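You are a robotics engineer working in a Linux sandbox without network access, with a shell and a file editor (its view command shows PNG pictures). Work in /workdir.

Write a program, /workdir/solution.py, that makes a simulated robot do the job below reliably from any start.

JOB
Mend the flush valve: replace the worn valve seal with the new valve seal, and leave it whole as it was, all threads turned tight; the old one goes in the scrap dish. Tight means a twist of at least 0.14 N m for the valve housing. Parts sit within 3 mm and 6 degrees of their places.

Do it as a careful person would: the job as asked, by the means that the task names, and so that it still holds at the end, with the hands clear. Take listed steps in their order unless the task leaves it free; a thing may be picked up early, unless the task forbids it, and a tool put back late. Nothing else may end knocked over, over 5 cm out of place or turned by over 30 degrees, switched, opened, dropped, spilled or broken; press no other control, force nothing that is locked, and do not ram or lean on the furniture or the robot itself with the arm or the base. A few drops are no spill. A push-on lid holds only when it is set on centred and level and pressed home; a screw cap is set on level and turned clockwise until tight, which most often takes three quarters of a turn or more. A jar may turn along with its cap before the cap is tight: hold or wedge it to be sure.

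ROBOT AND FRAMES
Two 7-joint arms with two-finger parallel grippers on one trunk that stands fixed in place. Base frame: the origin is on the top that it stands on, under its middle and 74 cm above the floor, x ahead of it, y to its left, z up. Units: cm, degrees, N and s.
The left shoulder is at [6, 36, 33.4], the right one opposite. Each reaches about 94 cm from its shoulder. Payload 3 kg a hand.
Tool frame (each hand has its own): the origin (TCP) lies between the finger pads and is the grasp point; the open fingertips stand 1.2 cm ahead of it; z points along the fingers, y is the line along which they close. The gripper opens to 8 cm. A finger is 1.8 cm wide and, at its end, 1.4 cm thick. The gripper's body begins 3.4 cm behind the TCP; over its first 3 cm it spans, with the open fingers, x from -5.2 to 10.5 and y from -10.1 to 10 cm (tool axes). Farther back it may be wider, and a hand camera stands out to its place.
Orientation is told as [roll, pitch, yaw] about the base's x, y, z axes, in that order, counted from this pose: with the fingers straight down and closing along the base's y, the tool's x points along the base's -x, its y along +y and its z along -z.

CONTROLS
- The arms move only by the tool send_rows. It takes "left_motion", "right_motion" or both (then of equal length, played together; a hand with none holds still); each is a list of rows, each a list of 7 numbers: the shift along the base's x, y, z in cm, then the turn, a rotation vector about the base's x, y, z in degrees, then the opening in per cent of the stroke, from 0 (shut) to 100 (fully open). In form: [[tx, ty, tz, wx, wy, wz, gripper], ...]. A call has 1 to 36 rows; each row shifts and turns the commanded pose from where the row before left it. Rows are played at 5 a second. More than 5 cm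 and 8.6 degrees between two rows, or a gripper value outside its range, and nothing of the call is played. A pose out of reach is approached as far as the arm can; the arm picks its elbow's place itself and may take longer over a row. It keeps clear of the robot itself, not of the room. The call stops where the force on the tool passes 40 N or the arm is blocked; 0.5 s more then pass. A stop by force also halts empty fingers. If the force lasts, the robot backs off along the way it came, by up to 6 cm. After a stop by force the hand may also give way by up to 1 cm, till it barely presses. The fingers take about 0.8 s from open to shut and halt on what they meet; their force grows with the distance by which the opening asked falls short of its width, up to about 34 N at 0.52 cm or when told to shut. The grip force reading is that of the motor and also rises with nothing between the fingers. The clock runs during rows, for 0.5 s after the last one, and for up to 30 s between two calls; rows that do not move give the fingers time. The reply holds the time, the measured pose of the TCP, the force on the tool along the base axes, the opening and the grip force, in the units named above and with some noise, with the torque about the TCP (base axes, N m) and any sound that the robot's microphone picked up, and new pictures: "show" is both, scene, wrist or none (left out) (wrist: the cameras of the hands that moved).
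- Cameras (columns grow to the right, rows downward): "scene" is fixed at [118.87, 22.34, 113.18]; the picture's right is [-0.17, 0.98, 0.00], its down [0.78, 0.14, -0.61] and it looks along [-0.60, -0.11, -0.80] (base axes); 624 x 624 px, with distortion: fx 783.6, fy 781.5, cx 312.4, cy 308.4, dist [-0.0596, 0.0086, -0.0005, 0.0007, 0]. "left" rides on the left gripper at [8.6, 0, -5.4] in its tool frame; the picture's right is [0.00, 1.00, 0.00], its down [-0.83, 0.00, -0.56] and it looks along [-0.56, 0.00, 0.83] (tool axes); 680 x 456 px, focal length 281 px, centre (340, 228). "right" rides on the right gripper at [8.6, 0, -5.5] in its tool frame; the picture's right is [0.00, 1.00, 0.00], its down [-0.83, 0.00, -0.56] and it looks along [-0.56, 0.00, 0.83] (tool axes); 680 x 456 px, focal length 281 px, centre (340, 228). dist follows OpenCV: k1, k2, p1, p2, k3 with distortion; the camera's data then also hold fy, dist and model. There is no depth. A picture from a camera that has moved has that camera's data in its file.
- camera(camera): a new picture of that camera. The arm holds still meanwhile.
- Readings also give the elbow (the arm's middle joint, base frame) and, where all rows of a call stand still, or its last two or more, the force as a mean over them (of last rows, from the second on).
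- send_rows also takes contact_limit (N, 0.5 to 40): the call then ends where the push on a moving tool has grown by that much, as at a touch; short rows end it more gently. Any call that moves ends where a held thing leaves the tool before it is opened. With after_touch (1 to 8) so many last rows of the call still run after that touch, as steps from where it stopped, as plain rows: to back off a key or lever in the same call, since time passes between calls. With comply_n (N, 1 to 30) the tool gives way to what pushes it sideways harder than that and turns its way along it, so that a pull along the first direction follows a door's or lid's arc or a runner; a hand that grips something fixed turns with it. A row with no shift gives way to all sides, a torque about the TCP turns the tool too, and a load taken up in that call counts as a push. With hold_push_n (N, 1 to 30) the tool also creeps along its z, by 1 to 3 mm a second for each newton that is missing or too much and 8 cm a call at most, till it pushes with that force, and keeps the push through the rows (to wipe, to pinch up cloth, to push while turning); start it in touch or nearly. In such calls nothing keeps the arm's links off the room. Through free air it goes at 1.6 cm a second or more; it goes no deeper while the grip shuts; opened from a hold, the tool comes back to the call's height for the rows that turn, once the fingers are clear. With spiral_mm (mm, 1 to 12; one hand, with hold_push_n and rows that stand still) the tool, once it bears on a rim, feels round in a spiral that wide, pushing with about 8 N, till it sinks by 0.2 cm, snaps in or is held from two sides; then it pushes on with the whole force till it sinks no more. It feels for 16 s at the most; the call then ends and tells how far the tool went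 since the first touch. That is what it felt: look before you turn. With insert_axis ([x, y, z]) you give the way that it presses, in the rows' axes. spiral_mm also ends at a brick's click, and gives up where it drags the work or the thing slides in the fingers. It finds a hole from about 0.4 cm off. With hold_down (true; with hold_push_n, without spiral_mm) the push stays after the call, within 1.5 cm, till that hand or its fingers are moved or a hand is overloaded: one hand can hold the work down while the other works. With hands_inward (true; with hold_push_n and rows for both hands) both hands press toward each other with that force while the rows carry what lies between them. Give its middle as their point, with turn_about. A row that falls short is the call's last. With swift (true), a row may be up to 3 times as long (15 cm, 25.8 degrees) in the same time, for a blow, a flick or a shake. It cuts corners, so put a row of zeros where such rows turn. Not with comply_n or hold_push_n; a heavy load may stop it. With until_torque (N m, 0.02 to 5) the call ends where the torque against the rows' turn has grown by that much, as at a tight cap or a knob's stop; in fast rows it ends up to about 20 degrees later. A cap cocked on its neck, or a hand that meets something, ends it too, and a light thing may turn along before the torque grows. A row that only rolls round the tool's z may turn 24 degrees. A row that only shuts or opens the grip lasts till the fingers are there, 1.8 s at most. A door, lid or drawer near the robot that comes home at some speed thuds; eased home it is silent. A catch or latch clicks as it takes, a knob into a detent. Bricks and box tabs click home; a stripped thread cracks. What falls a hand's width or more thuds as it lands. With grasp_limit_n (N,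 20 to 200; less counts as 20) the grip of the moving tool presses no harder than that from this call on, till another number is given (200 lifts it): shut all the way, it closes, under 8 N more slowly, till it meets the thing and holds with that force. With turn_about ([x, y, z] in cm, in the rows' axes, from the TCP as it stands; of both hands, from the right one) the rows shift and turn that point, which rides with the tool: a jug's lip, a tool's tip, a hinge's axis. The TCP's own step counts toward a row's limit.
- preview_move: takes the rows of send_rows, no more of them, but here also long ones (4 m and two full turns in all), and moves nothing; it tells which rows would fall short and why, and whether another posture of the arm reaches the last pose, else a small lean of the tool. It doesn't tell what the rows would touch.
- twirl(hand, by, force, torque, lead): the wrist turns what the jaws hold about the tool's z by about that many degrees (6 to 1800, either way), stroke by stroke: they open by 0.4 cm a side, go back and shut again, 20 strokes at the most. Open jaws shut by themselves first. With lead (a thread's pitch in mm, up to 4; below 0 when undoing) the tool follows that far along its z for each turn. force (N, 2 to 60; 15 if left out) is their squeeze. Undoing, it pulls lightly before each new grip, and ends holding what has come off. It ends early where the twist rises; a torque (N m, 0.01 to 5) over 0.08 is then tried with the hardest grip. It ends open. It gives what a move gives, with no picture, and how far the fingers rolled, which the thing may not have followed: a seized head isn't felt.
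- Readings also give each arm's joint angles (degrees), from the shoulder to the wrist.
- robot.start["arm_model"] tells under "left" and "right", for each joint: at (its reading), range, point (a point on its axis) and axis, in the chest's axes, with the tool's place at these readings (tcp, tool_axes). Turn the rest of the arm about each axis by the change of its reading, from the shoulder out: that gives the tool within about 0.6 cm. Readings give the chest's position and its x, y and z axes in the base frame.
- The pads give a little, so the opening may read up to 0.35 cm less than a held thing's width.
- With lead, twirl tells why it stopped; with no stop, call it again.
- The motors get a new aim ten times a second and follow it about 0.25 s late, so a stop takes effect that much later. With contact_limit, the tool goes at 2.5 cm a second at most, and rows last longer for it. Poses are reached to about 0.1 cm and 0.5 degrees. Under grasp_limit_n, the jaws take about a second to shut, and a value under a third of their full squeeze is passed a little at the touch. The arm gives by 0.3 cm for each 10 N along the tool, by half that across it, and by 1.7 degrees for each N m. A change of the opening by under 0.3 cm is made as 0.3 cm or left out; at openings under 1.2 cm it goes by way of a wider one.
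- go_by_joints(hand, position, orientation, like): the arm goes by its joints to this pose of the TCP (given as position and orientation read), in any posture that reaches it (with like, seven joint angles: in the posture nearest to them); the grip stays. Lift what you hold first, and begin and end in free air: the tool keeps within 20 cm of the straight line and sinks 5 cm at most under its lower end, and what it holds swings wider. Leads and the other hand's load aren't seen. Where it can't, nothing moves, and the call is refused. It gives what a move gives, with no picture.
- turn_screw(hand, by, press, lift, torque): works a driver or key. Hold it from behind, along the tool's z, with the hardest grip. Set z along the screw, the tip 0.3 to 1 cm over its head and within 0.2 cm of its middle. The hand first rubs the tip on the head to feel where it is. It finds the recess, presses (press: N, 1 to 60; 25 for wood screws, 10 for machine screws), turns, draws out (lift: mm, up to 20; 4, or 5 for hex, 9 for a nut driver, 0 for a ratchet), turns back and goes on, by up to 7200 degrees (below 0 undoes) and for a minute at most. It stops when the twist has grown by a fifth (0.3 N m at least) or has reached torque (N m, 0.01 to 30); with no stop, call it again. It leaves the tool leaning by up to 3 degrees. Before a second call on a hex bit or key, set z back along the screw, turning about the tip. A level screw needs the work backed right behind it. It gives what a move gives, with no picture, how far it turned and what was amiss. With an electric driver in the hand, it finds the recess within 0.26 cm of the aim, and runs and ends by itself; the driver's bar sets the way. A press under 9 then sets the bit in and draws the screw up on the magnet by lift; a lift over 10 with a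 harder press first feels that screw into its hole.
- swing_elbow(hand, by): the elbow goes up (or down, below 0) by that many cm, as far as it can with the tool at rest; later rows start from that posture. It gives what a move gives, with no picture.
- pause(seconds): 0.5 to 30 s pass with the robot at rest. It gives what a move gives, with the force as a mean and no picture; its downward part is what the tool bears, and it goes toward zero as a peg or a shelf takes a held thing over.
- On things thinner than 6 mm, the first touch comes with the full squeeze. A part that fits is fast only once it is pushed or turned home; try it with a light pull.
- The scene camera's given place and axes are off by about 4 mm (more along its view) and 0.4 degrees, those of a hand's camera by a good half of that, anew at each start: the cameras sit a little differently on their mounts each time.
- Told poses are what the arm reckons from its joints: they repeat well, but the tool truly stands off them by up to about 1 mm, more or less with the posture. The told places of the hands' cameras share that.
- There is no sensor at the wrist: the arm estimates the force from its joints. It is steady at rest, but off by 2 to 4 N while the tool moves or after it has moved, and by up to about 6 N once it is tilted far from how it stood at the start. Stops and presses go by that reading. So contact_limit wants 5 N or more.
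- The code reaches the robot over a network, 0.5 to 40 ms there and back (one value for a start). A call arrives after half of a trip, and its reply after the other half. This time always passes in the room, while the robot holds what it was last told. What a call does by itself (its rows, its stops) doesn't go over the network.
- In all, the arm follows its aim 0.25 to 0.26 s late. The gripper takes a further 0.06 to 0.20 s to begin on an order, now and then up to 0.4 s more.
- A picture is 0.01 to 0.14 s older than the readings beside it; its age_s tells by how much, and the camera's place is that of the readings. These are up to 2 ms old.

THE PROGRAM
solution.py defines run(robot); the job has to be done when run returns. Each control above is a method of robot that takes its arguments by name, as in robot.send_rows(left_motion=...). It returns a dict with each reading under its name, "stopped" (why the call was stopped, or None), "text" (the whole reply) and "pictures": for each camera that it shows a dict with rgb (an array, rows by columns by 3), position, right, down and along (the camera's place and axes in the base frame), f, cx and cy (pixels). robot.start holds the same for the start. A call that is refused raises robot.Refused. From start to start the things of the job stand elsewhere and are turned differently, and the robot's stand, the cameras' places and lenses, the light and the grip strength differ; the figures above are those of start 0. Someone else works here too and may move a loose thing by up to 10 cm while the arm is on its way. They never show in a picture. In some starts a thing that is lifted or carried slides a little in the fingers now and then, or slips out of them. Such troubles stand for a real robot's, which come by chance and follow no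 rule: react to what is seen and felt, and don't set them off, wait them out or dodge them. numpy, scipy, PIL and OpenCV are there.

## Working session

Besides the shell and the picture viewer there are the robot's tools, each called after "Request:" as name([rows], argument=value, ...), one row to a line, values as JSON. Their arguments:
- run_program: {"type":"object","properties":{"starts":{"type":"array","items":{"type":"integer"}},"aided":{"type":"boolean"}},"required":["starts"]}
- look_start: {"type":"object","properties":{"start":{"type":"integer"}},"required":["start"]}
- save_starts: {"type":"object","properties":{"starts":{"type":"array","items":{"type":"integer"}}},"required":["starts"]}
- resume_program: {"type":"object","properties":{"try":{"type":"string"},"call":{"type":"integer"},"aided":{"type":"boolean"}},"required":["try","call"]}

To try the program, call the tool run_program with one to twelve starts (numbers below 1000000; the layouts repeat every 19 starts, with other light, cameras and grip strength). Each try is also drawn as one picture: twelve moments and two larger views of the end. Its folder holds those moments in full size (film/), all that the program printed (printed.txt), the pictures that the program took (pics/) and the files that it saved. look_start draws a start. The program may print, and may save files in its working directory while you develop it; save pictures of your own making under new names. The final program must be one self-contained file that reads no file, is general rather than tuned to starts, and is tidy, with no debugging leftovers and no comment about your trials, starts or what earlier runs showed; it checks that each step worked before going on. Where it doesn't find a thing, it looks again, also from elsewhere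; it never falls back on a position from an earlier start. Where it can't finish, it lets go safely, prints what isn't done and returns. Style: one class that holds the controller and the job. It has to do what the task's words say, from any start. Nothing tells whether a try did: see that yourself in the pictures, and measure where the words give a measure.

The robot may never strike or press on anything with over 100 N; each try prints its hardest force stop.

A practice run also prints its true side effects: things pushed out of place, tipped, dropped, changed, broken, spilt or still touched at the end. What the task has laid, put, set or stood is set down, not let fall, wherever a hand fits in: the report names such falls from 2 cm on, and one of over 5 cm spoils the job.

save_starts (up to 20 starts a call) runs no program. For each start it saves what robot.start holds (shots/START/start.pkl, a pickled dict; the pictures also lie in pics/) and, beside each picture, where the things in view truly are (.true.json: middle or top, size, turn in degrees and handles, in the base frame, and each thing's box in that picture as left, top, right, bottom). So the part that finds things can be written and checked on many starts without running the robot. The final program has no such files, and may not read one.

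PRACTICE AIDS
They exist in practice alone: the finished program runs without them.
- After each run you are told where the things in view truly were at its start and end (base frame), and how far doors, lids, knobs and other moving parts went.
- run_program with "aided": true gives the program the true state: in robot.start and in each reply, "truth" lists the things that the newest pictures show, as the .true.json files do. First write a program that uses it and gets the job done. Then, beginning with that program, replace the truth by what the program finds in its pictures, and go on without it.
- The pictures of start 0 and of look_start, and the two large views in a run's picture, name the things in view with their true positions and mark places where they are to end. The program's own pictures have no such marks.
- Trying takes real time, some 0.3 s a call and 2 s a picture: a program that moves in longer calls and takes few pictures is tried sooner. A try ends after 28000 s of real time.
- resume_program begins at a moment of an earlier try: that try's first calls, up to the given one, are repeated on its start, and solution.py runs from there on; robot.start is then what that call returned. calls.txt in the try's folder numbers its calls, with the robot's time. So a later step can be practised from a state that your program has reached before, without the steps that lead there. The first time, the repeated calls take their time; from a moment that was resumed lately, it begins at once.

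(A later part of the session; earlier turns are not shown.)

```bash
cd /workdir && cat src/e_see.py src/f_plan.py
```

```text
    # ------------------------------------------------------------------ seeing

    def snap(self, hand):
        """A view from the hand's camera, with a mask of what its fingers hide."""
        reply = self.robot.camera(camera=hand)
        self.note(hand, reply)
        picture, tool = reply["pictures"][hand], self.pose(hand)
        told = make_pose(picture["position"], np.transpose([picture[k] for k in ("right", "down", "along")]))
        on_hand = np.linalg.inv(tool) @ told
        view = dict(hand=hand, tool=tool, on_hand=on_hand, camera=tool @ self.mounts[hand] @ on_hand,
                    f=picture["f"], centre=np.array([picture["cx"], picture["cy"]]),
                    rgb=picture["rgb"], tint=tints(picture["rgb"]),
                    hidden=np.zeros(picture["rgb"].shape[:2], np.uint8))
        for corners in finger_solids(self.width(hand)):
            cover(view["hidden"], view, placed(tool, corners))
        view["hidden"] = cv2.dilate(view["hidden"], np.ones((3, 3), np.uint8))
        return view

    def calibrate(self, hand, views):
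        """Find how the camera truly sits from its finger pads, which stay dark in every view."""
        grey = np.max([view["rgb"].mean(2) for view in views], 0)
        bench = dict(views[0], camera=views[0]["on_hand"], hidden=0 * views[0]["hidden"])
        pads, half = finger_solids(self.width(hand))[:2], self.width(hand) / 2 + 0.2
        dark = lookup(grey, project(bench, np.mean(pads, 1))).mean()
        bench["pad"] = np.clip((dark + 70 - grey) / 50, 0, 1)
        solids = [(None, box((-1, 1), (-half, half), (-0.6, 1.3)))] + [("pad", pad) for pad in pads]
        freedoms = np.vstack([np.eye(6)[:3], np.append(np.zeros(3), bench["camera"][:3, 2])])
        pose = fit([bench], solids, np.eye(4), freedoms, 0.4)
        if clearness([bench], solids, pose) > 0.5:
            self.mounts[hand] = np.linalg.inv(pose)
        for view in views:
            view["camera"] = view["tool"] @ self.mounts[hand] @ view["on_hand"]

    def chart(self, views):
        """Map the table: space is free wherever a camera has seen bare wood through it."""
        cells = np.moveaxis(np.indices(MAP_SHAPE), 0, -1) * MAP_CELL + MAP_CORNER
        clear = np.zeros(MAP_SHAPE, bool)
        for view in views:
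            wood = ndimage.distance_transform_edt(cv2.medianBlur(likeness(view, "wood"), 5) > 0.5)
            depth = (cells - view["camera"][:3, 3]) @ view["camera"][:3, 2]
            clear |= lookup(wood, project(view, cells)) * depth / view["f"] > 0.7
        patches, _ = ndimage.label(clear[..., 0])
        bare = clear[..., 0] & (np.bincount(patches.ravel())[patches] > 40)
        table = np.zeros(bare.shape, np.uint8)
        cv2.fillConvexPoly(table, cv2.convexHull(cv2.findNonZero(bare.astype(np.uint8))), 1)
        self.inland = ndimage.distance_transform_edt(np.pad(table, 1))[1:-1, 1:-1] * MAP_CELL
        standing = ~clear[..., 0] & (self.inland > MAP_CELL)
        known = [(*pose[:2, 3], 8.5) for pose in self.things.values()]
        for x, y, radius in known + [(x, y, radius + 2.5) for x, y, radius, _ in TRUNK_POSTS]:
            standing &= np.hypot(cells[..., 0, 0] - x, cells[..., 0, 1] - y) > radius
        solid = ~clear & ndimage.binary_opening(standing)[..., None] & (cells[..., 2] < TALLEST)
        solid = ndimage.binary_propagation(solid & (cells[..., 2] == 0), np.ones((3, 3, 3)), solid)
        solid = np.logical_or.accumulate(solid[..., ::-1], 2)[..., ::-1]
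        self.free_space = ndimage.distance_transform_edt(~solid) * MAP_CELL

    def solids(self, name):
        """The model of a thing; that of the valve has the parts that now show on it."""
        if name in self.tilts:
            pose = tipped(name, self.tilts[name])
            return [(colour or "pale", placed(pose, corners)) for colour, corners in SOLIDS[name]]
        if name != "valve":
            return SOLIDS[name]
        shown = [part for part in SEATS if part in self.stack
                 and ("housing" not in self.stack or part in ("button", "housing", "base"))]
        return [(None if part == "worn seal" else colour, corners + UP * self.stack[part])
                for part in shown for colour, corners in SOLIDS[part]]

    def spot(self, views, name, around, radius):
        """Note where the views show a thing near a place; tells how clearly they do, if at all."""
        solids = self.solids(name)
        guess = make_pose(at_height(around, self.floor_at(name, around)), self.things.get(name, np.eye(4))[:3, :3])
        pose, score = search(views, solids, guess, radius)
        others = [other[:2, 3] for key, other in self.things.items() if key not in (name, "tray")]
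        taken = "seal" not in name and any(np.linalg.norm(pose[:2, 3] - other) < 3 for other in others)
        if score < 0.45 or taken:
            return 0.0
        floor = self.floor_at(name, pose[:3, 3])
        if floor != guess[2, 3]:
            pose = fit(views, solids, lifted_to(pose, floor), ON_TABLE[:2])
        if "seal" in name and not self.floor_at(name, pose[:3, 3], 2.5):
            ring = pose[:3, 3] + 3.6 * heading(AZIMUTHS)
            if max(lookup(likeness(view, "wood"), project(view, ring)).mean() for view in views) < 0.4:
                pose = fit(views, solids, shifted(pose, UP * TRAY_FLOOR), ON_TABLE[:2])
                score = clearness(views[-1:], solids, pose) if len(views) == 1 else score
                if name == "seal":
                    self.things["tray"] = pose
        if name in self.things and self.tilts.get(name) != 90:  # a round outline does not tell the turn
            change = wrapped(yaw_of(pose) - yaw_of(self.things[name]), 180) * (name == "valve")
            pose = make_pose(pose[:3, 3], turned(self.things[name], change)[:3, :3])
        self.things[name] = pose
        return score

    def spot_fallen(self, views, name, around, radius):
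        """The same for a thing that may have fallen over, which is noted too."""
        def spot_at(tilt):
            self.tilts = {part: old for part, old in {**self.tilts, name: tilt}.items() if old}
            return self.spot(views, name, around, radius)

        return spot_at(max(TILTS[name], key=spot_at) if name in TILTS else 0)

    def without_load(self, view):
        """The view with what the hand carries masked out."""
        load, hidden = self.loads[view["hand"]], view["hidden"].copy()
        for _, corners in self.solids(load["name"]) if load else ():
            cover(hidden, view, placed(view["tool"] @ load["grip"], corners * 1.1))
        return dict(view, hidden=hidden)

    def look(self, hand, name):
        """Look at a thing, and at the load on the way; tells how far it is from where it was."""
        before = self.things[name]
        view = self.snap(hand)
        if self.loads[hand]:
            self.check_load(view)
        views = [self.without_load(view)]
        if not (self.spot(views, name, before[:3, 3], 2) or self.spot(views, name, before[:3, 3], 14)):
            self.lost.append((hand, name))
            raise RuntimeError(f"the {name} is not where it was")
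        return np.linalg.norm((self.things[name] - before)[:2, 3])

    def confirm(self, hand, name):
        if self.look(hand, name) > 1.2:
            raise RuntimeError(f"the {name} has moved")

    def hunt(self, hand, name):
        """Look for a thing from high up, from more and more places."""
        around, views = self.place(name), []
        self.rest(OTHER[hand])
        for offset in ((0, 0), (15, 0), (0, 15), (0, -15), (-12, 0)):
            poses = [hand_pose(at_height(around[:2] + offset, z), AZIMUTHS, 34) for z in (34, 44)]
            if self.goes_to(hand, np.concatenate(poses)):
                views.append(self.without_load(self.snap(hand)))
                if self.spot_fallen(views, name, around, 15 + 8 * len(views)):
                    return
        raise RuntimeError(f"the {name} is nowhere to be seen")

    def button_turn(self, view, pose):
        """How far its markings show the button to be turned from a pose, if they show at all."""
        seen, agreement = markings(view, pose), []
        for turn in range(360):
            known = cv2.warpAffine(self.markings, cv2.getRotationMatrix2D((50, 50), -turn, 1), seen.shape)
            agreement.append(cv2.matchTemplate(seen, known[6:-6, 6:-6], cv2.TM_CCOEFF_NORMED).max())
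        return np.argmax(agreement) if max(agreement) > 0.5 else None

    def examine(self, part):
        """See from close by how a part rests that has fallen, and how the button is turned."""
        option = self.hover(part, lambda: self.lift_option(part))
        self.come_close(option, part, self.grip_kind(part))
        view = self.snap(option["hand"])
        self.spot_fallen([view], part, self.place(part), 3)
        if part == "button" and part not in self.tilts:
            turn = self.button_turn(view, self.things[part])
            if turn is None:
                self.tilts[part] = 180
            else:
                self.things[part] = turned(self.things[part], turn)
        self.withdraw(option["hand"])

    def shows(self, hand, part):
        """Whether a part is to be seen where it should be on the valve."""
        view = self.snap(hand)
        colour, corners = first(solid for solid in SOLIDS[part] if solid[0])
        inner = (corners + corners.mean(0)) / 2 + UP * self.stack[part]
        return lookup(likeness(view, colour), project(view, placed(self.things["valve"], inner))).mean() > 0.25

    def caught_on_rod(self, hand, part):
        """Whether a part that was lost over the valve has dropped onto it, which is then noted."""
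        seal_top = self.stack.get("seal", SEATS["seal"]) + GRIPS["seal"][2]
        rests = {"button": SEATS["button"], "housing": SEATS["housing"] + THREAD_RISE, "plunger": seal_top}
        if part not in rests or np.linalg.norm((self.place(part) - self.place("valve"))[:2]) > 2:
            return False
        self.stack[part] = rests[part]
        caught = self.shows(hand, part)
        del (self.things if caught else self.stack)[part]
        return caught

    def held_solids(self, load):
        if load["name"] == "button" and "button" not in self.tilts:
            return BUTTON_RING
        squash = min(load["width"] / 4.25, 1) if load["name"] == "seal" else 1
        return [(colour, corners * (1, squash, 1)) for colour, corners in self.solids(load["name"])]

    def learn_load(self, view):
        """See how a thing sits in the fingers while it still stands level at a known height."""
        load = self.loads[view["hand"]]
        solids, pose = self.held_solids(load), view["tool"] @ load["grip"]
        start = turned(pose, stance(view["tool"])[0] - yaw_of(pose))
        level = fit([view], solids, start, ON_TABLE[:2], 0.6)
        load["grip"] = np.linalg.inv(view["tool"]) @ make_pose(level[:3, 3], pose[:3, :3])
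        load["seen"] = np.linalg.inv(view["tool"]) @ fit([view], solids, level, IN_HAND, 0.2)

    def check_load(self, view):
        """Follow how far a carried thing has slid in the fingers, and how far the button has turned."""
        load = self.loads[view["hand"]]
        if load["seen"] is not None:
            pose = fit([view], self.held_solids(load), view["tool"] @ load["seen"], IN_HAND, 0.8)
            slide = np.clip((np.linalg.inv(view["tool"]) @ pose - load["seen"])[:3, 3], -0.8, 0.8)
            load["grip"], load["slide"] = shifted(load["grip"], slide - load["slide"]), slide
            if load["name"] == "button":
                turn = self.button_turn(view, view["tool"] @ load["grip"]) or 0
                load["grip"] = load["grip"] @ turned(np.eye(4), turn)

    def valve_follows(self, hand, rise):
        """Raise the hand a little with what it grips; tells whether the valve's base comes along."""
        self.nudge(hand, rise)
        view, base = self.without_load(self.snap(hand)), self.things["valve"]
        scores = [clearness([view], SOLIDS["base"], fit([view], SOLIDS["base"], pose, ON_TABLE, 0.3))
                  for pose in (base, shifted(base, UP * rise))]
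        return scores[1] > scores[0]

    # ------------------------------------------------------------------ choosing how and where

    def place(self, name):
        return self.things[name][:3, 3]

    def floor_at(self, name, place, rim=0.0):
        """The height at which a loose part rests at a place: on the table, or on the valve's plate."""
        if name not in SEATS or "valve" not in self.things:
            return 0.0
        on_valve = np.linalg.inv(self.things["valve"]) @ [*place[:2], 0, 1]
        return PLATE[2] * (abs(on_valve[:2]) < PLATE[:2] + rim).all()

    def either_hand(self, paths, hands=HANDS, **conditions):
        """Options for these paths while the other hand waits, the easiest first."""
        options = [option for hand in hands
                   for option in self.options(hand, paths, self.resting[OTHER[hand]], **conditions)]
        return sorted(options, key=self.effort)

    def grip_kind(self, name):
        if self.tilts.get(name) == 90:
            return "lying " + name
        return "base" if name == "valve" and "housing" not in self.stack else name

    def grip_options(self, name, pose, lean=0.0, hands=HANDS):
        """Ways to grip a thing that stands in this pose, numbered by their turn about it."""
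        on_rod = pose[2, 3] > 2
        turns = (0, 180) if self.tilts.get(name) == 90 else AZIMUTHS
        grips = grip_pose(self.grip_kind(name), pose[:3, 3], np.add(yaw_of(pose), turns), lean)
        paths = [down_to(grip, 18 - pose[2, 3] if on_rod else 12) for grip in grips]
        if name != "valve" and not on_rod and np.linalg.norm(pose[:3, 3] - self.place("valve")) < 9:
            return self.options_by_valve(name, pose[2, 3], paths, hands)
        under = "valve" if on_rod else "dish" if name == "worn seal" else "tray"
        return self.either_hand(paths, hands, skip=(name, under))

    def options_by_valve(self, name, floor, paths, hands):
        """Those for a part on the valve's plate, or beside it with room for the fingertips.

        The valve's place is well known, so the hand may come closer to it than to other things.
        """
        def fingers_fit(grip):
            reach = (GRIPS[self.grip_kind(name)][1] / 2 + 1.8) * grip[:3, 1]
            return all(self.floor_at(name, grip[:3, 3] + side * reach, 0.8) < floor + 0.5 for side in (-1, 1))

        posts = [(*self.place("valve")[:2], radius - 0.7, height + top)
                 for part, height in self.stack.items() for radius, top in THING_POSTS[part]]
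        options = self.either_hand(paths, hands, skip=(name, "valve", "tray"), posts=posts)
        return [option for option in options if fingers_fit(option["path"][-1])]

    def lift_option(self, name):
        """A way to lift a loose part, with the hand leaning no more than it must."""
        options = [(self.effort(option) + abs(lean) / 10, option) for lean in (0, 20, 35, 42, 48, -20)
                   for option in self.grip_options(name, self.things[name], lean)[:1]]
        return min(options, key=lambda item: item[0])[1] if options else None

    def carry_option(self, name, target, leans=(0,), keep_yaw=False):
        """The way to grip a loose thing so that the same hand can stand it at the target."""
        starts = []
        for lean in leans:
            ends = {(end["hand"], end["number"] * keep_yaw): end
                    for end in self.grip_options(name, target, lean)[::-1]}
            for start in self.grip_options(name, self.things[name], lean):
                if end := ends.get((start["hand"], start["number"] * keep_yaw)):
                    cost = self.effort(start) - end["merit"] + lean / 25
                    starts.append((cost, dict(start, margin=min(start["margin"], end["margin"]))))
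        return min(starts, key=lambda item: item[0])[1] if starts else None

    def goal_of(self, part):
        """Where a part is to end."""
        if part == "worn seal":
            return shifted(self.things["dish"], UP * TRAY_FLOOR)
        return shifted(self.things["valve"], UP * SEATS[part])

    def onward_option(self, part):
        return self.carry_option(part, self.goal_of(part), (0, 20, 40) if part == "worn seal" else (0,))

    def twist_options(self, place):
        """Ways to come down on the housing and turn it by a stroke, anticlockwise."""
        grips = grip_pose("valve", at_height(place, 0), AZIMUTHS)
        paths = [np.concatenate([down_to(grip, 16), line(grip, turned(grip, STROKE), turn_step=24)])
                 for grip in grips]
        return self.either_hand(paths, skip=("valve",))

    def partner_paths(self, part, place, azimuth):
        """How the pulling hand may come down on a part, given the azimuth of the holding hand."""
        turns, lean = ((-40, -20, 0, 20, 40), 0) if part == "button" else ((160, 180, 200), 45)
        return [down_to(grip_pose(part, at_height(place, SEATS[part]), azimuth + turn, lean), 21 - SEATS[part])
                for turn in turns]

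    def pairing(self, part, place):
        """The best options for one hand to hold the valve at a place while the other pulls a part."""
        close = dict(skip=("valve",), close_work=True)
        paths = [polyline(*holder_poses(place, azimuth, 7), holder_poses(place, azimuth, 12.9)[2])
                 for azimuth in AZIMUTHS]
        pairs = []
        for hand in HANDS:
            for hold in self.options(hand, paths, **close):
                partner = self.partner_paths(part, place, AZIMUTHS[hold["number"]])
                for pull in self.options(OTHER[hand], partner, self.balls(hand, hold["trace"][::2]), **close):
                    pairs.append((dict(hold, other=self.balls(pull["hand"], pull["trace"])), pull))
        return max(pairs, key=lambda pair: pair[0]["merit"] + pair[1]["merit"], default=())

    def elbow_room(self, place):
        """The least margin of the work that is still to be done on a valve at this place."""
        pairs = [self.pairing(part, place) for part in ("button", "worn seal") if part in self.stack]
        twists = self.twist_options(place)
        if not (all(pairs) and twists):
            return -1.0
        return min([max(twist["margin"] for twist in twists)] + [o["margin"] for pair in pairs for o in pair])

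    def free_spots(self, name, near, wanted, hands=HANDS):
        """Bare places before the trunk within reach of these hands, the roomiest and nearest first."""
        cells = np.argwhere(self.inland > 8)
        spots = np.pad(cells * MAP_CELL, ((0, 0), (0, 1))) + MAP_CORNER
        spots = spots[spots[:, 0] > 14]
        room = self.room(spots, skip=(name,))
        for hand in hands:
            room[abs(np.linalg.norm((spots - self.arms[hand]["points"][0])[:, :2], axis=1) - 53) > 28] = 0
        merits = np.minimum(room, wanted) - 0.15 * np.linalg.norm(spots - at_height(near, 0), axis=1)
        chosen = []
        for i in np.argsort(-merits):
            if room[i] > THING_POSTS[name][0][0] + 3 and all(np.linalg.norm(spots[i] - s) > 4 for s in chosen):
                chosen.append(spots[i])
        return make_pose(np.reshape(chosen, (-1, 3)), np.eye(3))
```

```bash
cd /workdir && cat src/g_hand.py src/i_run.py
```

```text
    # ------------------------------------------------------------------ handling

    def hover(self, name, plan):
        """Bring a hand over a thing by a plan, which is made anew while the thing is found moved."""
        for _ in range(8):
            option = plan()
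            if option is None:
                break
            self.rest(OTHER[option["hand"]])
            if self.gets_to(option) and self.look(option["hand"], name) < 1.2:
                return option
        raise RuntimeError(f"no hand gets to work at the {name}")

    def expect(self, hand, kind):
        """See by the opening that the fingers are shut on a thing of this kind."""
        if kind == "button" and self.width(hand) < 1:
            self.lose(hand, kind)
        if abs(self.width(hand) - GRIPS[kind][1]) > (0.65 if "seal" in kind else 0.4):
            raise RuntimeError(f"the {hand} hand has missed the {kind}")

    def close_on(self, hand, kind):
        self.jaws(hand, 0)
        self.expect(hand, kind)

    def come_close(self, option, name, kind, seat=0.0):
        """Bring the open hand down to just over a thing, or over a part that sits that high on it."""
        hand, (_, width, height) = option["hand"], GRIPS[kind]
        self.jaws(hand, width + 2.2)
        over = max(self.place(name)[2] + seat + height, ROD_TIP * (name == "valve")) + 3
        self.move(hand, lifted_to(grip_pose(kind, self.place(name), *stance(option["path"][0])), over), 2)

    def grasp(self, option, name, kind, seat=0.0):
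        """Come down on a thing, or on a part that sits that high on it, and grip it."""
        hand, width = option["hand"], GRIPS[kind][1]
        self.come_close(option, name, kind, seat)
        self.confirm(hand, name)
        goal = grip_pose(kind, self.place(name) + UP * seat, *stance(option["path"][0]))
        self.move(hand, lifted_to(goal, self.aim[hand][2, 3] - 1), 1)
        self.creep(hand, shifted(goal, UP * 0.6))
        self.feel(hand, goal, 7, 0.2)
        self.jaws(hand, 0)
        for _ in range(3):
            if self.width(hand) > width + 0.55:  # the fingertips have caught what it sits on
                self.jaws(hand, width + 2.2)
                self.nudge(hand, 0.15)
                self.jaws(hand, 0)
        self.expect(hand, kind)

    def take(self, hand, name, pose):
        """Note that the hand has a thing, which stands in this pose, between its fingers."""
        upright = -1 if name in self.tilts else 0.93 if name == "valve" else 0.7  # the least cosine of its tilt
        self.loads[hand] = dict(name=name, grip=np.linalg.inv(self.pose(hand)) @ pose, upright=upright,
                                width=self.width(hand), seen=None, slide=np.zeros(3))
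        if name not in ("valve", "worn seal"):
            self.learn_load(self.snap(hand))

    def pick(self, name, plan):
        """Lift a loose thing; tells with which hand."""
        option = self.hover(name, plan)
        hand = option["hand"]
        self.grasp(option, name, self.grip_kind(name))
        self.take(hand, name, self.things[name])
        seen = self.pose(hand) @ self.loads[hand]["grip"]
        rolled = (seen - self.things[name])[:3, 3]
        if np.linalg.norm(rolled) > 0.3:  # it has rolled off the middle of the pads as they shut
            self.let_go(hand)
            self.move(hand, shifted(self.aim[hand], rolled), 0.3)
            self.close_on(hand, self.grip_kind(name))
            self.take(hand, name, seen)
        del self.things[name]
        self.move(hand, shifted(self.aim[hand], UP * 12), 2)
        return hand

    def fetch(self, part, plan):
        """Have a part in a hand; one that lies where the plan finds no way is first moved."""
        if not self.carrying(part) and plan() is None:
            self.park(self.pick(part, lambda: self.lift_option(part)))
        return self.carrying(part) or self.pick(part, plan)

    def carrying(self, name):
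        return next((hand for hand in HANDS if self.loads[hand] and self.loads[hand]["name"] == name), None)

    def put_options(self, hand, target, turns=AZIMUTHS, lift=12, skip=()):
        """Ways for the hand to bring what it carries down to the target, turned by any of these."""
        to_tool = np.linalg.inv(self.loads[hand]["grip"])
        paths = [down_to(turned(target, turn) @ to_tool, lift) for turn in turns]
        return self.either_hand(paths, (hand,), skip=skip)

    def tool_over(self, hand, foot):
        """The hand's pose that has its load upright on this place, turned as it is now."""
        grip = self.loads[hand]["grip"]
        return make_pose(foot, spin(UP, yaw_of(self.aim[hand] @ grip))) @ np.linalg.inv(grip)

    def let_go(self, hand):
        self.bear(hand, 0)
        self.jaws(hand, max(self.width(hand), GRIPS[self.loads[hand]["name"]][1]) + 1.6)
        self.loads[hand] = None
        self.aim[hand] = self.pose(hand)

    def set_down(self, hand, foot):
        """Stand what the hand carries on the place below it, and see that it stands."""
        load = self.loads[hand]
        self.check_load(self.snap(hand))
        goal = self.tool_over(hand, foot)
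        self.move(hand, shifted(goal, UP * 3), 2)
        if not (self.feel(hand, shifted(goal, UP), 8, 0.45) or self.feel(hand, shifted(goal, -2 * UP), 5)):
            raise RuntimeError(f"nothing bears the {load['name']}")
        self.things[load["name"]] = make_pose(foot, spin(UP, yaw_of(self.pose(hand) @ load["grip"])))
        self.let_go(hand)
        self.move(hand, shifted(self.aim[hand], UP * 12), 2)
        self.look(hand, load["name"])

    def park(self, hand):
        """Stand what the hand carries where it is least in the way of what is still to do."""
        name, valve = self.loads[hand]["name"], self.place("valve")
        needed = min(self.elbow_room(valve), 2) - 0.5
        spots = [(self.effort(options[0]) + rank / 20, target, options)
                 for rank, target in enumerate(self.free_spots(name, valve, 13, (hand,))[:70])
                 if (options := self.put_options(hand, target, AZIMUTHS[::2]))]
        rated = []
        for _, target, options in sorted(spots, key=lambda spot: spot[0]):
            self.things[name] = target
            onward = self.onward_option(name)
            spare = min(self.elbow_room(valve), needed) - (3 * max(0.6 - onward["margin"], 0) if onward else 20)
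            spare -= 20 * ("seal" in self.things and self.lift_option("seal") is None)
            del self.things[name]
            rated.append((spare, target, options))
            if spare >= needed:
                break
        if not rated:
            raise RuntimeError(f"there is no place for the {name}")
        _, target, options = max(rated, key=lambda spot: spot[0])
        self.travel(options)
        self.set_down(hand, target[:3, 3])

    def hand_over(self, giver):
        """Pass an upside-down part to the other hand, which takes it by its top; tells how it then sits."""
        taker, load = OTHER[giver], self.loads[giver]
        part = load["grip"] @ tipped(load["name"], 180)
        grips = grip_pose(load["name"], np.zeros(3), yaw_of(np.linalg.inv(part)[:, 1:]) + np.array([0, 180]))
        back, rolls = make_pose(-9 * UP, np.eye(3)), make_pose(0 * UP, spin(UP, (45, -45)))
        meetings = hand_pose(box((38, 52), (-12, 12), (36,))[:, None, None], AZIMUTHS[::2, None], 90) @ rolls
        self.rest(taker)
        for give in self.either_hand([polyline(pose, pose @ back) for pose in meetings.reshape(-1, 4, 4)], (giver,)):
            paths = [polyline(pose @ back, pose) for pose in give["path"][0] @ part @ grips]
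            takes = self.options(taker, paths, self.balls(giver, give["trace"]), close_work=True)
            if takes and self.gets_to(give):
                self.jaws(taker, GRIPS[load["name"]][1] + 2.2)
                grip = grips[self.travel(takes)["number"]]
                self.creep(taker, self.pose(giver) @ part @ grip)
                self.close_on(taker, load["name"])
                self.let_go(giver)
                self.loads[taker] = dict(load, grip=np.linalg.inv(grip), seen=None)
                return taker
        raise RuntimeError(f"the hands cannot meet to turn the {load['name']} over")

    def set_right(self, part):
        """Stand a part that has fallen over on its foot again."""
        def top_first():
            return first(option for option in self.grip_options(part, self.things[part]) if option["number"] == 0)

        if self.tilts[part] == 90:
            hand = self.fetch(part, top_first)
            _, along, lean = LYING[part]
            self.loads[hand].update(grip=np.linalg.inv(hand_pose(UP * along, 0, lean)), seen=None)
            del self.tilts[part]
        else:
            giver = self.fetch(part, lambda: self.lift_option(part))
            hand = self.hand_over(giver)
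            del self.tilts[part]
            self.move(giver, shifted(self.aim[giver], -9 * self.aim[giver][:3, 2]), 1.5)
        self.put_aside(part)
        self.lost.append((hand, part))

    def withdraw(self, hand):
        """Take a hand up and out from between the things, letting go of all but its load."""
        self.aim[hand] = self.pose(hand)
        azimuth, lean = stance(self.aim[hand])
        away = self.things.get("valve", np.eye(4))[:3, 3] - self.aim[hand][:3, 3]
        if not self.loads[hand] and self.opening[hand] == 0:
            self.bear(hand, 0)
            self.jaws(hand, 8 if lean < 70 and np.hypot(*away[:2]) < 3 else self.width(hand) + 1.6)
        if lean > 70 and self.aim[hand][2, 3] < 16:
            back = max(12 - away @ heading(azimuth), 0)
            self.move(hand, shifted(self.aim[hand], -heading(azimuth) * back), 1.5)
        foot = self.aim[hand] @ (self.loads[hand]["grip"] if self.loads[hand] else np.eye(4))
        if foot[2, 3] < 17:
            self.move(hand, shifted(self.aim[hand], UP * (19 - foot[2, 3])), 1.5)

    # ------------------------------------------------------------------ running the job

    def attempt(self, action, *arguments):
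        """Do something; tells whether it worked, and prints why if it did not."""
        try:
            action(*arguments)
        except (RuntimeError, LookupError, ValueError, self.robot.Refused) as setback:
            print(f"Setback: {setback}")
            return False
        return True

    def unhook(self, hand):
        """Leave a push-fit part on the rod if it is caught there, so as not to carry the valve off."""
        if hand not in (self.carrying("seal"), self.carrying("button")):
            return
        self.aim[hand] = self.pose(hand)
        foot = (self.aim[hand] @ self.loads[hand]["grip"])[:3, 3] - self.place("valve")
        if np.hypot(*foot[:2]) < 1 and foot[2] < ROD_TIP + 1:
            self.bear(hand, 0)
            if self.valve_follows(hand, 1.2):
                self.leave_on(hand, self.sink(hand, SEATS["button"] - 1, 6))

    def clear_round(self, hand, part):
        """Take away what a fallen part leans on, or what leaves no way to it, and look for it anew."""
        gap, neighbour = min((np.linalg.norm((self.place(name) - self.place(part))[:2]), name)
                             for name in self.things if name in ("valve", *LYING) and name != part)
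        if gap < 4.5 and neighbour != "valve" or gap < 11 and self.lift_option(part) is None:
            if neighbour == "valve":
                self.make_room(in_the_way=True)
            else:
                self.park(self.pick(neighbour, lambda: self.lift_option(neighbour)))
            self.hunt(hand, part)

    def recover(self):
        """Take the hands clear, find and set right whatever is lost, and free them for a new grip."""
        for hand in sorted(HANDS, key=lambda hand: stance(self.pose(hand))[1] < 70):
            self.unhook(hand)
            self.withdraw(hand)
        for _ in range(3):
            while self.lost:
                hand, name = self.lost[0]
                if not self.caught_on_rod(hand, name):
                    self.hunt(hand, name)
                del self.lost[0]
                if name in SEATS and name in self.things:
                    self.clear_round(hand, name)
                    if name in TILTS:
                        self.examine(name)
            for part in SEATS:
                if part not in self.tilts:
                    self.put_aside(part)
            if not self.tilts:
                return
            self.set_right(first(self.tilts))
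        raise RuntimeError("a part that has fallen over does not stay on its foot")

    def carry_out(self, step):
        """Do a step, and after a setback try it anew; tells whether it is done."""
        self.shunned.clear()
        for _ in range(10):
            known = len(self.shunned)
            if self.attempt(step):
                return True
            if len(self.shunned) == known:
                self.shunned.clear()
            if not any(self.attempt(self.recover) for _ in range(3)):
                break
        return False

    def work(self):
        steps = self.steps()
        for done, (_, step) in enumerate(steps):
            if not self.carry_out(step):
                if self.carrying("valve"):
                    self.attempt(self.make_room)
                self.attempt(self.clear_hands)
                print("Not done: " + "; ".join(title for title, _ in steps[done:]) + ".")
                return
        print("The flush valve is mended.")
```

```bash
cd /workdir && head -c 29000 src/h_job.py
```

```text
    # ------------------------------------------------------------------ the steps of the job

    def survey(self):
        """Look over the table with both hands, find the things and map the rest."""
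        for hand in HANDS:
            self.move(hand, lifted_to(self.aim[hand], 44))
        self.rest("left")
        views = []
        for shift in ((0, 0, 0), (8, 10, 4), (-6, 16, 0)):
            for hand in ("right", "left"):
                own = []
                for lookout in LOOKOUTS:
                    self.goes_to(hand, hand_pose(on_side(hand, np.add(lookout, shift)), AZIMUTHS, 34))
                    own.append(self.snap(hand))
                self.rest(hand)
                self.calibrate(hand, own)
                views += own
            missing = [name for name in ("valve", "seal", "dish") if not self.spot(views, name, (35, 0), 55)]
            if not missing:
                self.things["tray"], self.home = self.things["seal"], self.things["valve"]
                return self.chart(views)
        raise RuntimeError(f"the {missing[0]} is nowhere to be seen")

    def shift_valve(self, targets, keep_yaw):
        """Carry the valve to the first of these poses that a hand gets to with room to spare."""
        def ease(option):
            return min(option["margin"], 1.5)

        def plan():
            options = (self.carry_option("valve", target, LEANS, keep_yaw) for target in targets)
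            return max(filter(None, options), key=ease, default=None)

        hand, options = self.carrying("valve") or self.pick("valve", plan), []
        for turns in ((0,) if keep_yaw else AZIMUTHS, (-8, 8, -16, 16)):
            ways = [option for target in targets for option in self.put_options(hand, target, turns)]
            options += sorted(ways, key=ease, reverse=True)
        self.set_down(hand, (self.travel(options)["path"][-1] @ self.loads[hand]["grip"])[:3, 3])

    def homes(self):
        """The poses in which the valve counts as standing in its place, the very one first."""
        return [self.home, *shifted(self.home, 2.5 * heading(AZIMUTHS[::3]))]

    def make_room(self, in_the_way=False):
        """Move the valve if the hands cannot work on it where it stands, and it can be lifted."""
        def gets_there(target):
            return self.put_options(carrier, target) if carrier else self.carry_option("valve", target, LEANS)

        carrier = self.carrying("valve")
        if not carrier and (any(self.loads.values()) or "housing" in self.stack and self.screwed < 200):
            return
        here = -1.0 if carrier or in_the_way else self.elbow_room(self.place("valve"))
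        sites = []
        for target in self.free_spots("valve", (42, 0), 16)[:40] if here < 0.5 else ():
            margin = self.elbow_room(target[:3, 3])
            if margin > here + 1 and gets_there(target):
                sites.append((margin, target))
                if margin > 2.5:
                    break
        if sites:
            self.shift_valve([max(sites, key=lambda site: site[0])[1]], False)
        elif carrier:
            self.shift_valve(self.homes(), False)

    def over_valve(self, plan):
        """Bring a hand over the valve by the first of the options that a plan gives."""
        def best():
            self.make_room()
            return first(plan())

        return self.hover("valve", best)

    def meet(self, part):
        """Bring the hand that is to hold the valve near it while a part is pulled off.

        Tells that hand, its azimuth, and the balls of its arm along the way that it is to go.
        """
        hold = self.over_valve(lambda: self.pairing(part, self.place("valve")))
        holder = hold["hand"]
        trace, _ = self.follow(holder, self.joints(holder)[None], hold["path"][None])
        return holder, AZIMUTHS[hold["number"]], self.balls(holder, trace[0])

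    def join(self, hand, part, azimuth, other):
        """Bring the pulling hand over a part, clear of the holding arm, and look; tells its option."""
        paths = self.partner_paths(part, self.place("valve"), azimuth)
        option = self.travel(self.options(hand, paths, other, skip=("valve",), close_work=True))
        self.confirm(hand, "valve")
        return option

    def hold_valve(self, hand, azimuth, kind, height):
        """From behind the valve, grip its housing or its rod with a level hand."""
        self.jaws(hand, GRIPS[kind][1] + 2)
        _, behind, goal = holder_poses(self.place("valve"), azimuth, height)
        self.move(hand, behind, 2)
        self.move(hand, shifted(goal, -4.5 * heading(azimuth)), 2)
        self.creep(hand, goal)
        self.close_on(hand, kind)

    def leave_rod(self, hand, azimuth):
        self.jaws(hand, 1.6)
        self.move(hand, holder_poses(self.place("valve"), azimuth, self.aim[hand][2, 3])[1], 1.5)

    def leave_housing(self, hand, azimuth):
        """Open the holding hand; should the valve go along with a pad, strip that off downwards."""
        self.jaws(hand, 8)
        for _ in range(4):
            if self.look(OTHER[hand], "valve") < 0.6:
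                return self.withdraw(hand)
            self.feel(hand, lifted_to(self.aim[hand], 5.4), 28, 0.2)
            self.bear(hand, 0)
            self.move(hand, shifted(self.aim[hand], -1.5 * heading(azimuth)))
        raise RuntimeError(f"the valve clings to the {hand} hand")

    def pull_button(self):
        """One hand holds the housing down while the other pulls the button off."""
        if "button" in self.stack:
            holder, azimuth, swept = self.meet("button")
            hand = OTHER[holder]
            self.move(holder, holder_poses(self.place("valve"), azimuth, 7)[1], 2)
            pull = self.join(hand, "button", azimuth, swept)
            self.hold_valve(holder, azimuth, "housing", 7)
            self.grasp(pull, "valve", "button", SEATS["button"])
            if self.markings is None:
                self.markings = markings(self.snap(hand), self.goal_of("button"))
            grip = np.linalg.inv(self.pose(hand)) @ self.goal_of("button")
            self.nudge(hand, 4.5, 0.15)
            self.expect(hand, "button")
            self.aim[hand] = self.pose(hand)
            self.take(hand, "button", self.aim[hand] @ grip)
            del self.stack["button"]
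            self.withdraw(hand)
            self.leave_housing(holder, azimuth)
        self.put_aside("button")

    def put_aside(self, part):
        hand = self.carrying(part)
        if hand:
            self.rest(OTHER[hand])
            self.park(hand)

    def stroke(self, hand, degrees, push, rate):
        """Turn the gripped housing while pressing the valve on the table, and follow the thread.

        Tells how far the base has turned along, which it does once the twist beats its friction.
        """
        start, before = self.aim[hand], self.things["valve"]
        self.bear(hand, push)
        goal = turned(self.aim[hand], degrees)
        stopped = self.send(hand, line(self.aim[hand], goal, turn_step=rate), until_torque=0.7)
        if stopped and "torque" not in stopped:
            raise RuntimeError(f"the {hand} hand was stopped in a turn: {stopped}")
        went = turn_between(start, self.aim[hand])[2]
        self.bear(hand, 0)
        self.jaws(hand, 8)
        centred = self.look(hand, "valve") < 0.5  # then the fingers will draw it back to their axis
        along = wrapped(yaw_of(self.things["valve"]) - yaw_of(before) - went / 2, 180) + went / 2
        axis = before if centred else self.things["valve"]
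        self.things["valve"] = make_pose(axis[:3, 3], turned(before, along)[:3, :3])
        self.screwed = max(self.screwed + along - went, -360)
        self.stack["housing"] = SEATS["housing"] + THREAD_RISE * np.clip(1 - self.screwed / THREAD, 0, 1)
        return along

    def regrip(self, hand, azimuth):
        """Turn the open hand round the housing to this azimuth, and grip again."""
        self.aim[hand] = self.pose(hand)
        goal = grip_pose("housing", self.place("valve") + UP * self.stack["housing"], azimuth)
        self.glide(hand, line(self.aim[hand], goal, turn_step=20))
        self.move(hand, goal)
        self.close_on(hand, "housing")

    def unscrew_housing(self):
        """Turn the housing off, pressing the valve on the table so that it does not turn along."""
        if "housing" in self.stack:
            option = self.over_valve(lambda: self.twist_options(self.place("valve")))
            hand, azimuth = option["hand"], stance(option["path"][0])[0]
            self.grasp(option, "valve", "housing", self.stack["housing"])
            for count in range(16):
                if self.screwed > THREAD - 20:
                    self.stroke(hand, 40, 33 if count else 24, 5)
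                else:
                    self.stroke(hand, STROKE, 8, 16)
                self.regrip(hand, azimuth)
                if self.screwed < -30:
                    loose = shifted(self.things["valve"], UP * self.stack["housing"])
                    self.take(hand, "housing", turned(loose, THREAD - self.screwed))
                    if not self.valve_follows(hand, 1.5):
                        break
                    self.loads[hand] = None
                    self.nudge(hand, -1.5)
                    self.screwed = 100
            else:
                raise RuntimeError("the housing does not come off")
            del self.stack["housing"]
            self.screwed = 0
            self.move(hand, shifted(self.aim[hand], UP * 14), 1)
        self.put_aside("housing")

    def lift_plunger(self):
        """Draw the plunger, with the float on it, off the rod."""
        def seated():
            return shifted(self.things["valve"], UP * self.stack["plunger"])

        if "plunger" in self.stack:
            option = self.over_valve(lambda: self.grip_options("plunger", seated()))
            hand = option["hand"]
            self.grasp(option, "valve", "plunger", self.stack["plunger"])
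            self.take(hand, "plunger", seated())
            rise = ROD_TIP + 4 - self.stack.pop("plunger")
            self.move(hand, shifted(self.aim[hand], UP * rise), 1)
        self.put_aside("plunger")

    def press_seal(self, option, height, force):
        """Press a seal down the rod with the fingertips, which sets it level; tells where it got."""
        hand, (azimuth, lean) = option["hand"], stance(option["path"][0])
        over_foot = GRIPS["seal"][2] + np.dot((FINGERTIPS, 0.95), heading(lean)[:2])
        pose = grip_pose("seal", self.place("valve"), azimuth, lean)
        self.jaws(hand, 1.5)
        for z in (ROD_TIP + 1.6, ROD_TIP + 0.4):
            self.move(hand, lifted_to(pose, z + over_foot), 2)
        self.feel(hand, lifted_to(pose, height + over_foot), force, 0.2)
        self.bear(hand, 0)
        reached = self.pose(hand)[2, 3] - over_foot
        self.withdraw(hand)
        return reached

    def draw_seal(self, hand, height):
        """Draw the gripped worn seal up the rod to this height, allowing for how both arms give."""
        over_foot = self.pose(hand)[2, 3] - self.stack["worn seal"]
        self.stack["worn seal"] = height
        for _ in range(5):
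            short = height + over_foot - self.push(hand) / HOLD_STIFFNESS - self.pose(hand)[2, 3]
            if short < 0.2:
                break
            self.nudge(hand, short, 0.2)
        self.bear(hand, 0)
        self.stack["worn seal"] = self.pose(hand)[2, 3] - over_foot
        self.expect(hand, "worn seal")
        if self.stack["worn seal"] < min(height - 0.8, ROD_TIP):
            raise RuntimeError("the worn seal does not come up the rod")

    def pull_worn_seal(self):
        """Draw the worn seal up the rod, which the other hand holds first above and then below it."""
        if "worn seal" not in self.stack:
            return
        holder, azimuth, swept = self.meet("worn seal")
        hand, seat = OTHER[holder], SEATS["worn seal"]
        pull = self.join(hand, "worn seal", azimuth, swept)
        if self.stack["worn seal"] != seat:
            reached = self.press_seal(pull, seat - 1.8, 30)
            if reached < seat - 0.7:
                self.lose(hand, "worn seal")
            self.stack["worn seal"] = max(reached, seat)
        self.grasp(pull, "valve", "worn seal", self.stack["worn seal"])
        self.hold_valve(holder, azimuth, "base", ROD_TIP - 0.9)
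        self.draw_seal(hand, seat + 1.8)
        self.jaws(hand, 5.3)
        self.aim[hand] = self.pose(hand)  # clear of the seat, the pads can take more of the seal
        self.nudge(hand, self.stack["worn seal"] + 0.75 - self.aim[hand][2, 3])
        self.close_on(hand, "worn seal")
        grip = np.linalg.inv(self.pose(hand)) @ shifted(self.things["valve"], UP * self.stack["worn seal"])
        self.draw_seal(hand, 9.2)
        self.leave_rod(holder, azimuth)
        self.hold_valve(holder, azimuth, "base", 7)
        self.draw_seal(hand, ROD_TIP + 2.5)
        self.aim[hand] = self.pose(hand)
        self.take(hand, "worn seal", self.aim[hand] @ grip)
        del self.stack["worn seal"]
        self.withdraw(hand)
        self.withdraw(holder)

    def scrap_worn_seal(self):
        """Lay the worn seal in the dish, by way of the table if that hand cannot get there."""
        def plan():
            return self.handiest(self.put_options(hand, self.goal_of("worn seal"), skip=("dish",)))

        def scrapped():
            return np.linalg.norm((self.place("worn seal") - self.place("dish"))[:2]) < 3.5

        hand = self.carrying("worn seal")
        if hand:
            self.rest(OTHER[hand])
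            if not plan():
                self.park(hand)
        elif scrapped():
            return
        hand = self.fetch("worn seal", lambda: self.onward_option("worn seal"))
        self.hover("dish", plan)
        azimuth, lean = stance(self.aim[hand])
        self.set_down(hand, self.goal_of("worn seal")[:3, 3] - heading(azimuth) * lean / 45)
        if not scrapped():
            raise RuntimeError("the worn seal is not in the dish")

    def bring(self, part, keep_yaw=False):
        """Carry a part to over the rod, if asked and if possible turned as it sat; tells the hand."""
        def pick_plan():
            return self.carry_option(part, self.goal_of(part), keep_yaw=keep_yaw) or self.onward_option(part)

        def put_plan():
            ways = [self.put_options(hand, self.goal_of(part), turns, 18 - SEATS[part], ("valve",))
                    for turns in (((0,), AZIMUTHS) if keep_yaw else (AZIMUTHS,))]
            return self.handiest(first(filter(None, ways)) or [])

        self.make_room()
        hand = self.fetch(part, pick_plan)
        self.hover("valve", put_plan)
        return hand

    def near_tip(self, hand, shift=0.0):
        """Bring the load down to just over the tip of the rod, provided that it still sits well."""
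        load = self.loads[hand]
        if np.linalg.norm(load["slide"]) + abs(self.width(hand) - load["width"]) > 0.35:
            raise RuntimeError(f"the {load['name']} has slid in the fingers")
        for height in (1.4, 0.8, 0.4):
            self.move(hand, self.tool_over(hand, self.place("valve") + shift + UP * (ROD_TIP + height)), 0.5)

    def foot_height(self, hand):
        return (self.pose(hand) @ self.loads[hand]["grip"])[2, 3]

    def sink(self, hand, height, limit, step=0.15):
        """Lower the load's foot to this height, unless it takes too much; tells where it got."""
        drop = self.foot_height(hand) - height
        self.feel(hand, shifted(self.aim[hand], -UP * drop), limit, step)
        self.nudge(hand, 0)
        return self.foot_height(hand)

    def thread_on(self, hand, height, force):
        """Get the load over the tip of the rod down to this height, feeling round if it catches."""
        if self.sink(hand, height - force / 2 / STIFFNESS, force) < height + 0.4:
            return
        self.bear(hand, 2)
        self.send(hand, self.aim[hand][None].repeat(3, 0), hold_push_n=force, spiral_mm=5)
        self.aim[hand] = self.pose(hand)
        if self.foot_height(hand) > height + 0.4 and self.sink(hand, height - 0.5, force) > height + 0.4:
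            raise RuntimeError(f"the {self.loads[hand]['name']} does not go on the rod")

    def tap(self, hand, force):
        """Ease off and press the load down again with about this force."""
        eased = lifted_to(self.aim[hand], self.pose(hand)[2, 3] + 0.2)
        self.send(hand, np.array([eased] * 2))
        self.nudge(hand, -0.2 - force / STIFFNESS, 0.2)

    def find_hole(self, hand):
        """Touch the seal on the rod, spot after spot, till the tip is in its hole; tells the rim's height.

        Rubber drags the loose valve, so the seal is lifted between the spots. The first is well off
        the hole. Where the hand gets lower than there, light taps draw the valve in under it.
        """
        side, rim = self.aim[hand][:3, 1], 0.0
        for shift in (0.8 * side, 0 * side, *0.35 * heading(AZIMUTHS[::4]), *0.65 * heading(AZIMUTHS[2::4])):
            self.near_tip(hand, shift)
            self.sink(hand, ROD_TIP - 0.8, 6)
            rim = max(rim, self.pose(hand)[2, 3])
            for _ in range(5):
                if 0.04 < rim - self.pose(hand)[2, 3] < 0.2:
                    self.tap(hand, 7)
            if rim - self.pose(hand)[2, 3] >= 0.2:
                return rim
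            self.move(hand, lifted_to(self.aim[hand], rim + 1))
            self.confirm(hand, "valve")
        raise RuntimeError("the hole of the seal is not to be found")

    def start_seal(self, hand):
        """Press the seal on the tip of the rod with growing force, and make sure that it is on."""
        rim = self.find_hole(hand)
        for force in range(7, 32, 3):
            if self.pose(hand)[2, 3] > rim - 1.1 and self.push(hand) < 27:
                self.tap(hand, force)
        self.bear(hand, 0)
        self.look(hand, "valve")
        off = (self.pose(hand) @ self.loads[hand]["grip"])[:2, 3] - self.place("valve")[:2]
        depth = rim - self.pose(hand)[2, 3]
        if depth < 0.9 or np.linalg.norm(off) > 0.6:
            self.pull_test(hand)
        self.leave_on(hand, ROD_TIP - depth)

    def pull_test(self, hand):
        """Make sure that the load holds on the rod, by lifting the valve with it."""
        if not self.valve_follows(hand, 1.2):
            raise RuntimeError(f"the {self.loads[hand]['name']} does not hold on the rod")
        self.nudge(hand, -1.2)

    def leave_on(self, hand, height):
        """Let go of the load at this height on the valve, and see that it stays there."""
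        part = self.loads[hand]["name"]
        self.stack[part] = height
        self.let_go(hand)
        self.withdraw(hand)
        self.look(hand, "valve")
        if not self.shows(hand, part):
            self.lose(hand, part)

    def fit_seal(self):
        """Start the new seal on the rod, and press it some way down."""
        if "seal" not in self.stack:
            self.start_seal(self.bring("seal"))
        option = self.over_valve(lambda: self.grip_options("valve", self.things["valve"]))
        self.stack["seal"] = self.press_seal(option, 9, 30)
        if self.stack["seal"] > 10.8:
            raise RuntimeError("the seal does not slide down the rod")

    def fit_plunger(self):
        if self.stack.get("plunger") != SEATS["plunger"]:
            self.lift_plunger()  # should it have dropped on the rod
            hand = self.bring("plunger")
            self.near_tip(hand)
            self.thread_on(hand, 12.9, 7)
            self.sink(hand, SEATS["plunger"] - 0.2, 24, 0.25)
            self.bear(hand, 26)
            self.bear(hand, 3)
            self.check_load(self.snap(hand))
            self.stack["seal"] = self.foot_height(hand) - GRIPS["seal"][2]
            if self.stack["seal"] > SEATS["seal"] + 0.35:
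                raise RuntimeError("the seal has not gone home")
            self.stack["seal"] = SEATS["seal"]
            self.leave_on(hand, SEATS["plunger"])

    def set_housing_on(self):
        """Set the housing on turned as it sat; its thread brings it round to that again."""
        if "housing" not in self.stack:
            hand = self.bring("housing", keep_yaw=True)
            self.near_tip(hand)
            self.sink(hand, 5.0, 9, 0.45)
            if self.sink(hand, 1.8, 8) > 3.3:
                raise RuntimeError("the housing does not go down on its thread")
            self.leave_on(hand, SEATS["housing"] + THREAD_RISE)

    def tighten_housing(self):
        """Turn the housing on till the base turns along, which under this push takes some 0.35 N m."""
        option = self.over_valve(lambda: self.twist_options(self.place("valve")))
        hand, azimuth = option["hand"], stance(option["path"][-1])[0]
        self.grasp(option, "valve", "housing", self.stack["housing"])
        self.jaws(hand, 8)
        for _ in range(20):
            self.regrip(hand, azimuth)
            degrees = np.clip(THREAD - 10 - self.screwed, 30, STROKE)
            if self.stroke(hand, -degrees, 22, degrees / 8) < -6 and self.screwed > THREAD - 150:
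                self.stack["housing"] = SEATS["housing"]
                return self.withdraw(hand)
        raise RuntimeError("the housing does not get tight")

    def fit_button(self):
        """Press the button on, turned as it sat, until it snaps or holds when it is pulled."""
        self.pull_button()  # should it have dropped on the rod
        for _ in range(3):
            hand = self.bring("button", keep_yaw=True)
            held = self.pose(hand) @ self.loads[hand]["grip"]
            if abs(turn_between(self.things["valve"], held)[2]) < 2:
                break
        self.near_tip(hand)
        self.thread_on(hand, SEATS["button"] + 0.5, 9)
        self.heard = ""
        self.sink(hand, SEATS["button"] - 2, 30, 0.1)
        self.bear(hand, 0)
        if "snap" not in self.heard:
            self.pull_test(hand)
        self.leave_on(hand, SEATS["button"])

    def return_valve(self):
        """Stand the valve back as it stood, if the work has moved or turned it."""
        if self.carrying("valve"):  # the grip has not served, so it is set down for a new one
            self.make_room()
        off = np.linalg.inv(self.home) @ self.things["valve"]
        if np.linalg.norm(off[:2, 3]) > 3 or abs(yaw_of(off)) > 18:
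            self.shift_valve(self.homes(), True)

    def clear_hands(self):
        for hand in HANDS:
            self.withdraw(hand)
        for hand in HANDS:
            self.rest(hand)

    def steps(self):
        return [("look over the table", self.survey),
                ("pull the button off", self.pull_button),
                ("unscrew the housing", self.unscrew_housing),
                ("lift the plunger off", self.lift_plunger),
                ("pull the worn seal off", self.pull_worn_seal),
                ("lay the worn seal in the scrap dish", self.scrap_worn_seal),
                ("put the new seal on", self.fit_seal),
                ("push the seal home with the plunger", self.fit_plunger),
                ("set the housing on", self.set_housing_on),
                ("turn the housing tight", self.tighten_housing),
                ("press the button on", self.fit_button),
                ("stand the valve back in its place", self.return_valve),
                ("take the hands clear", self.clear_hands)]
```

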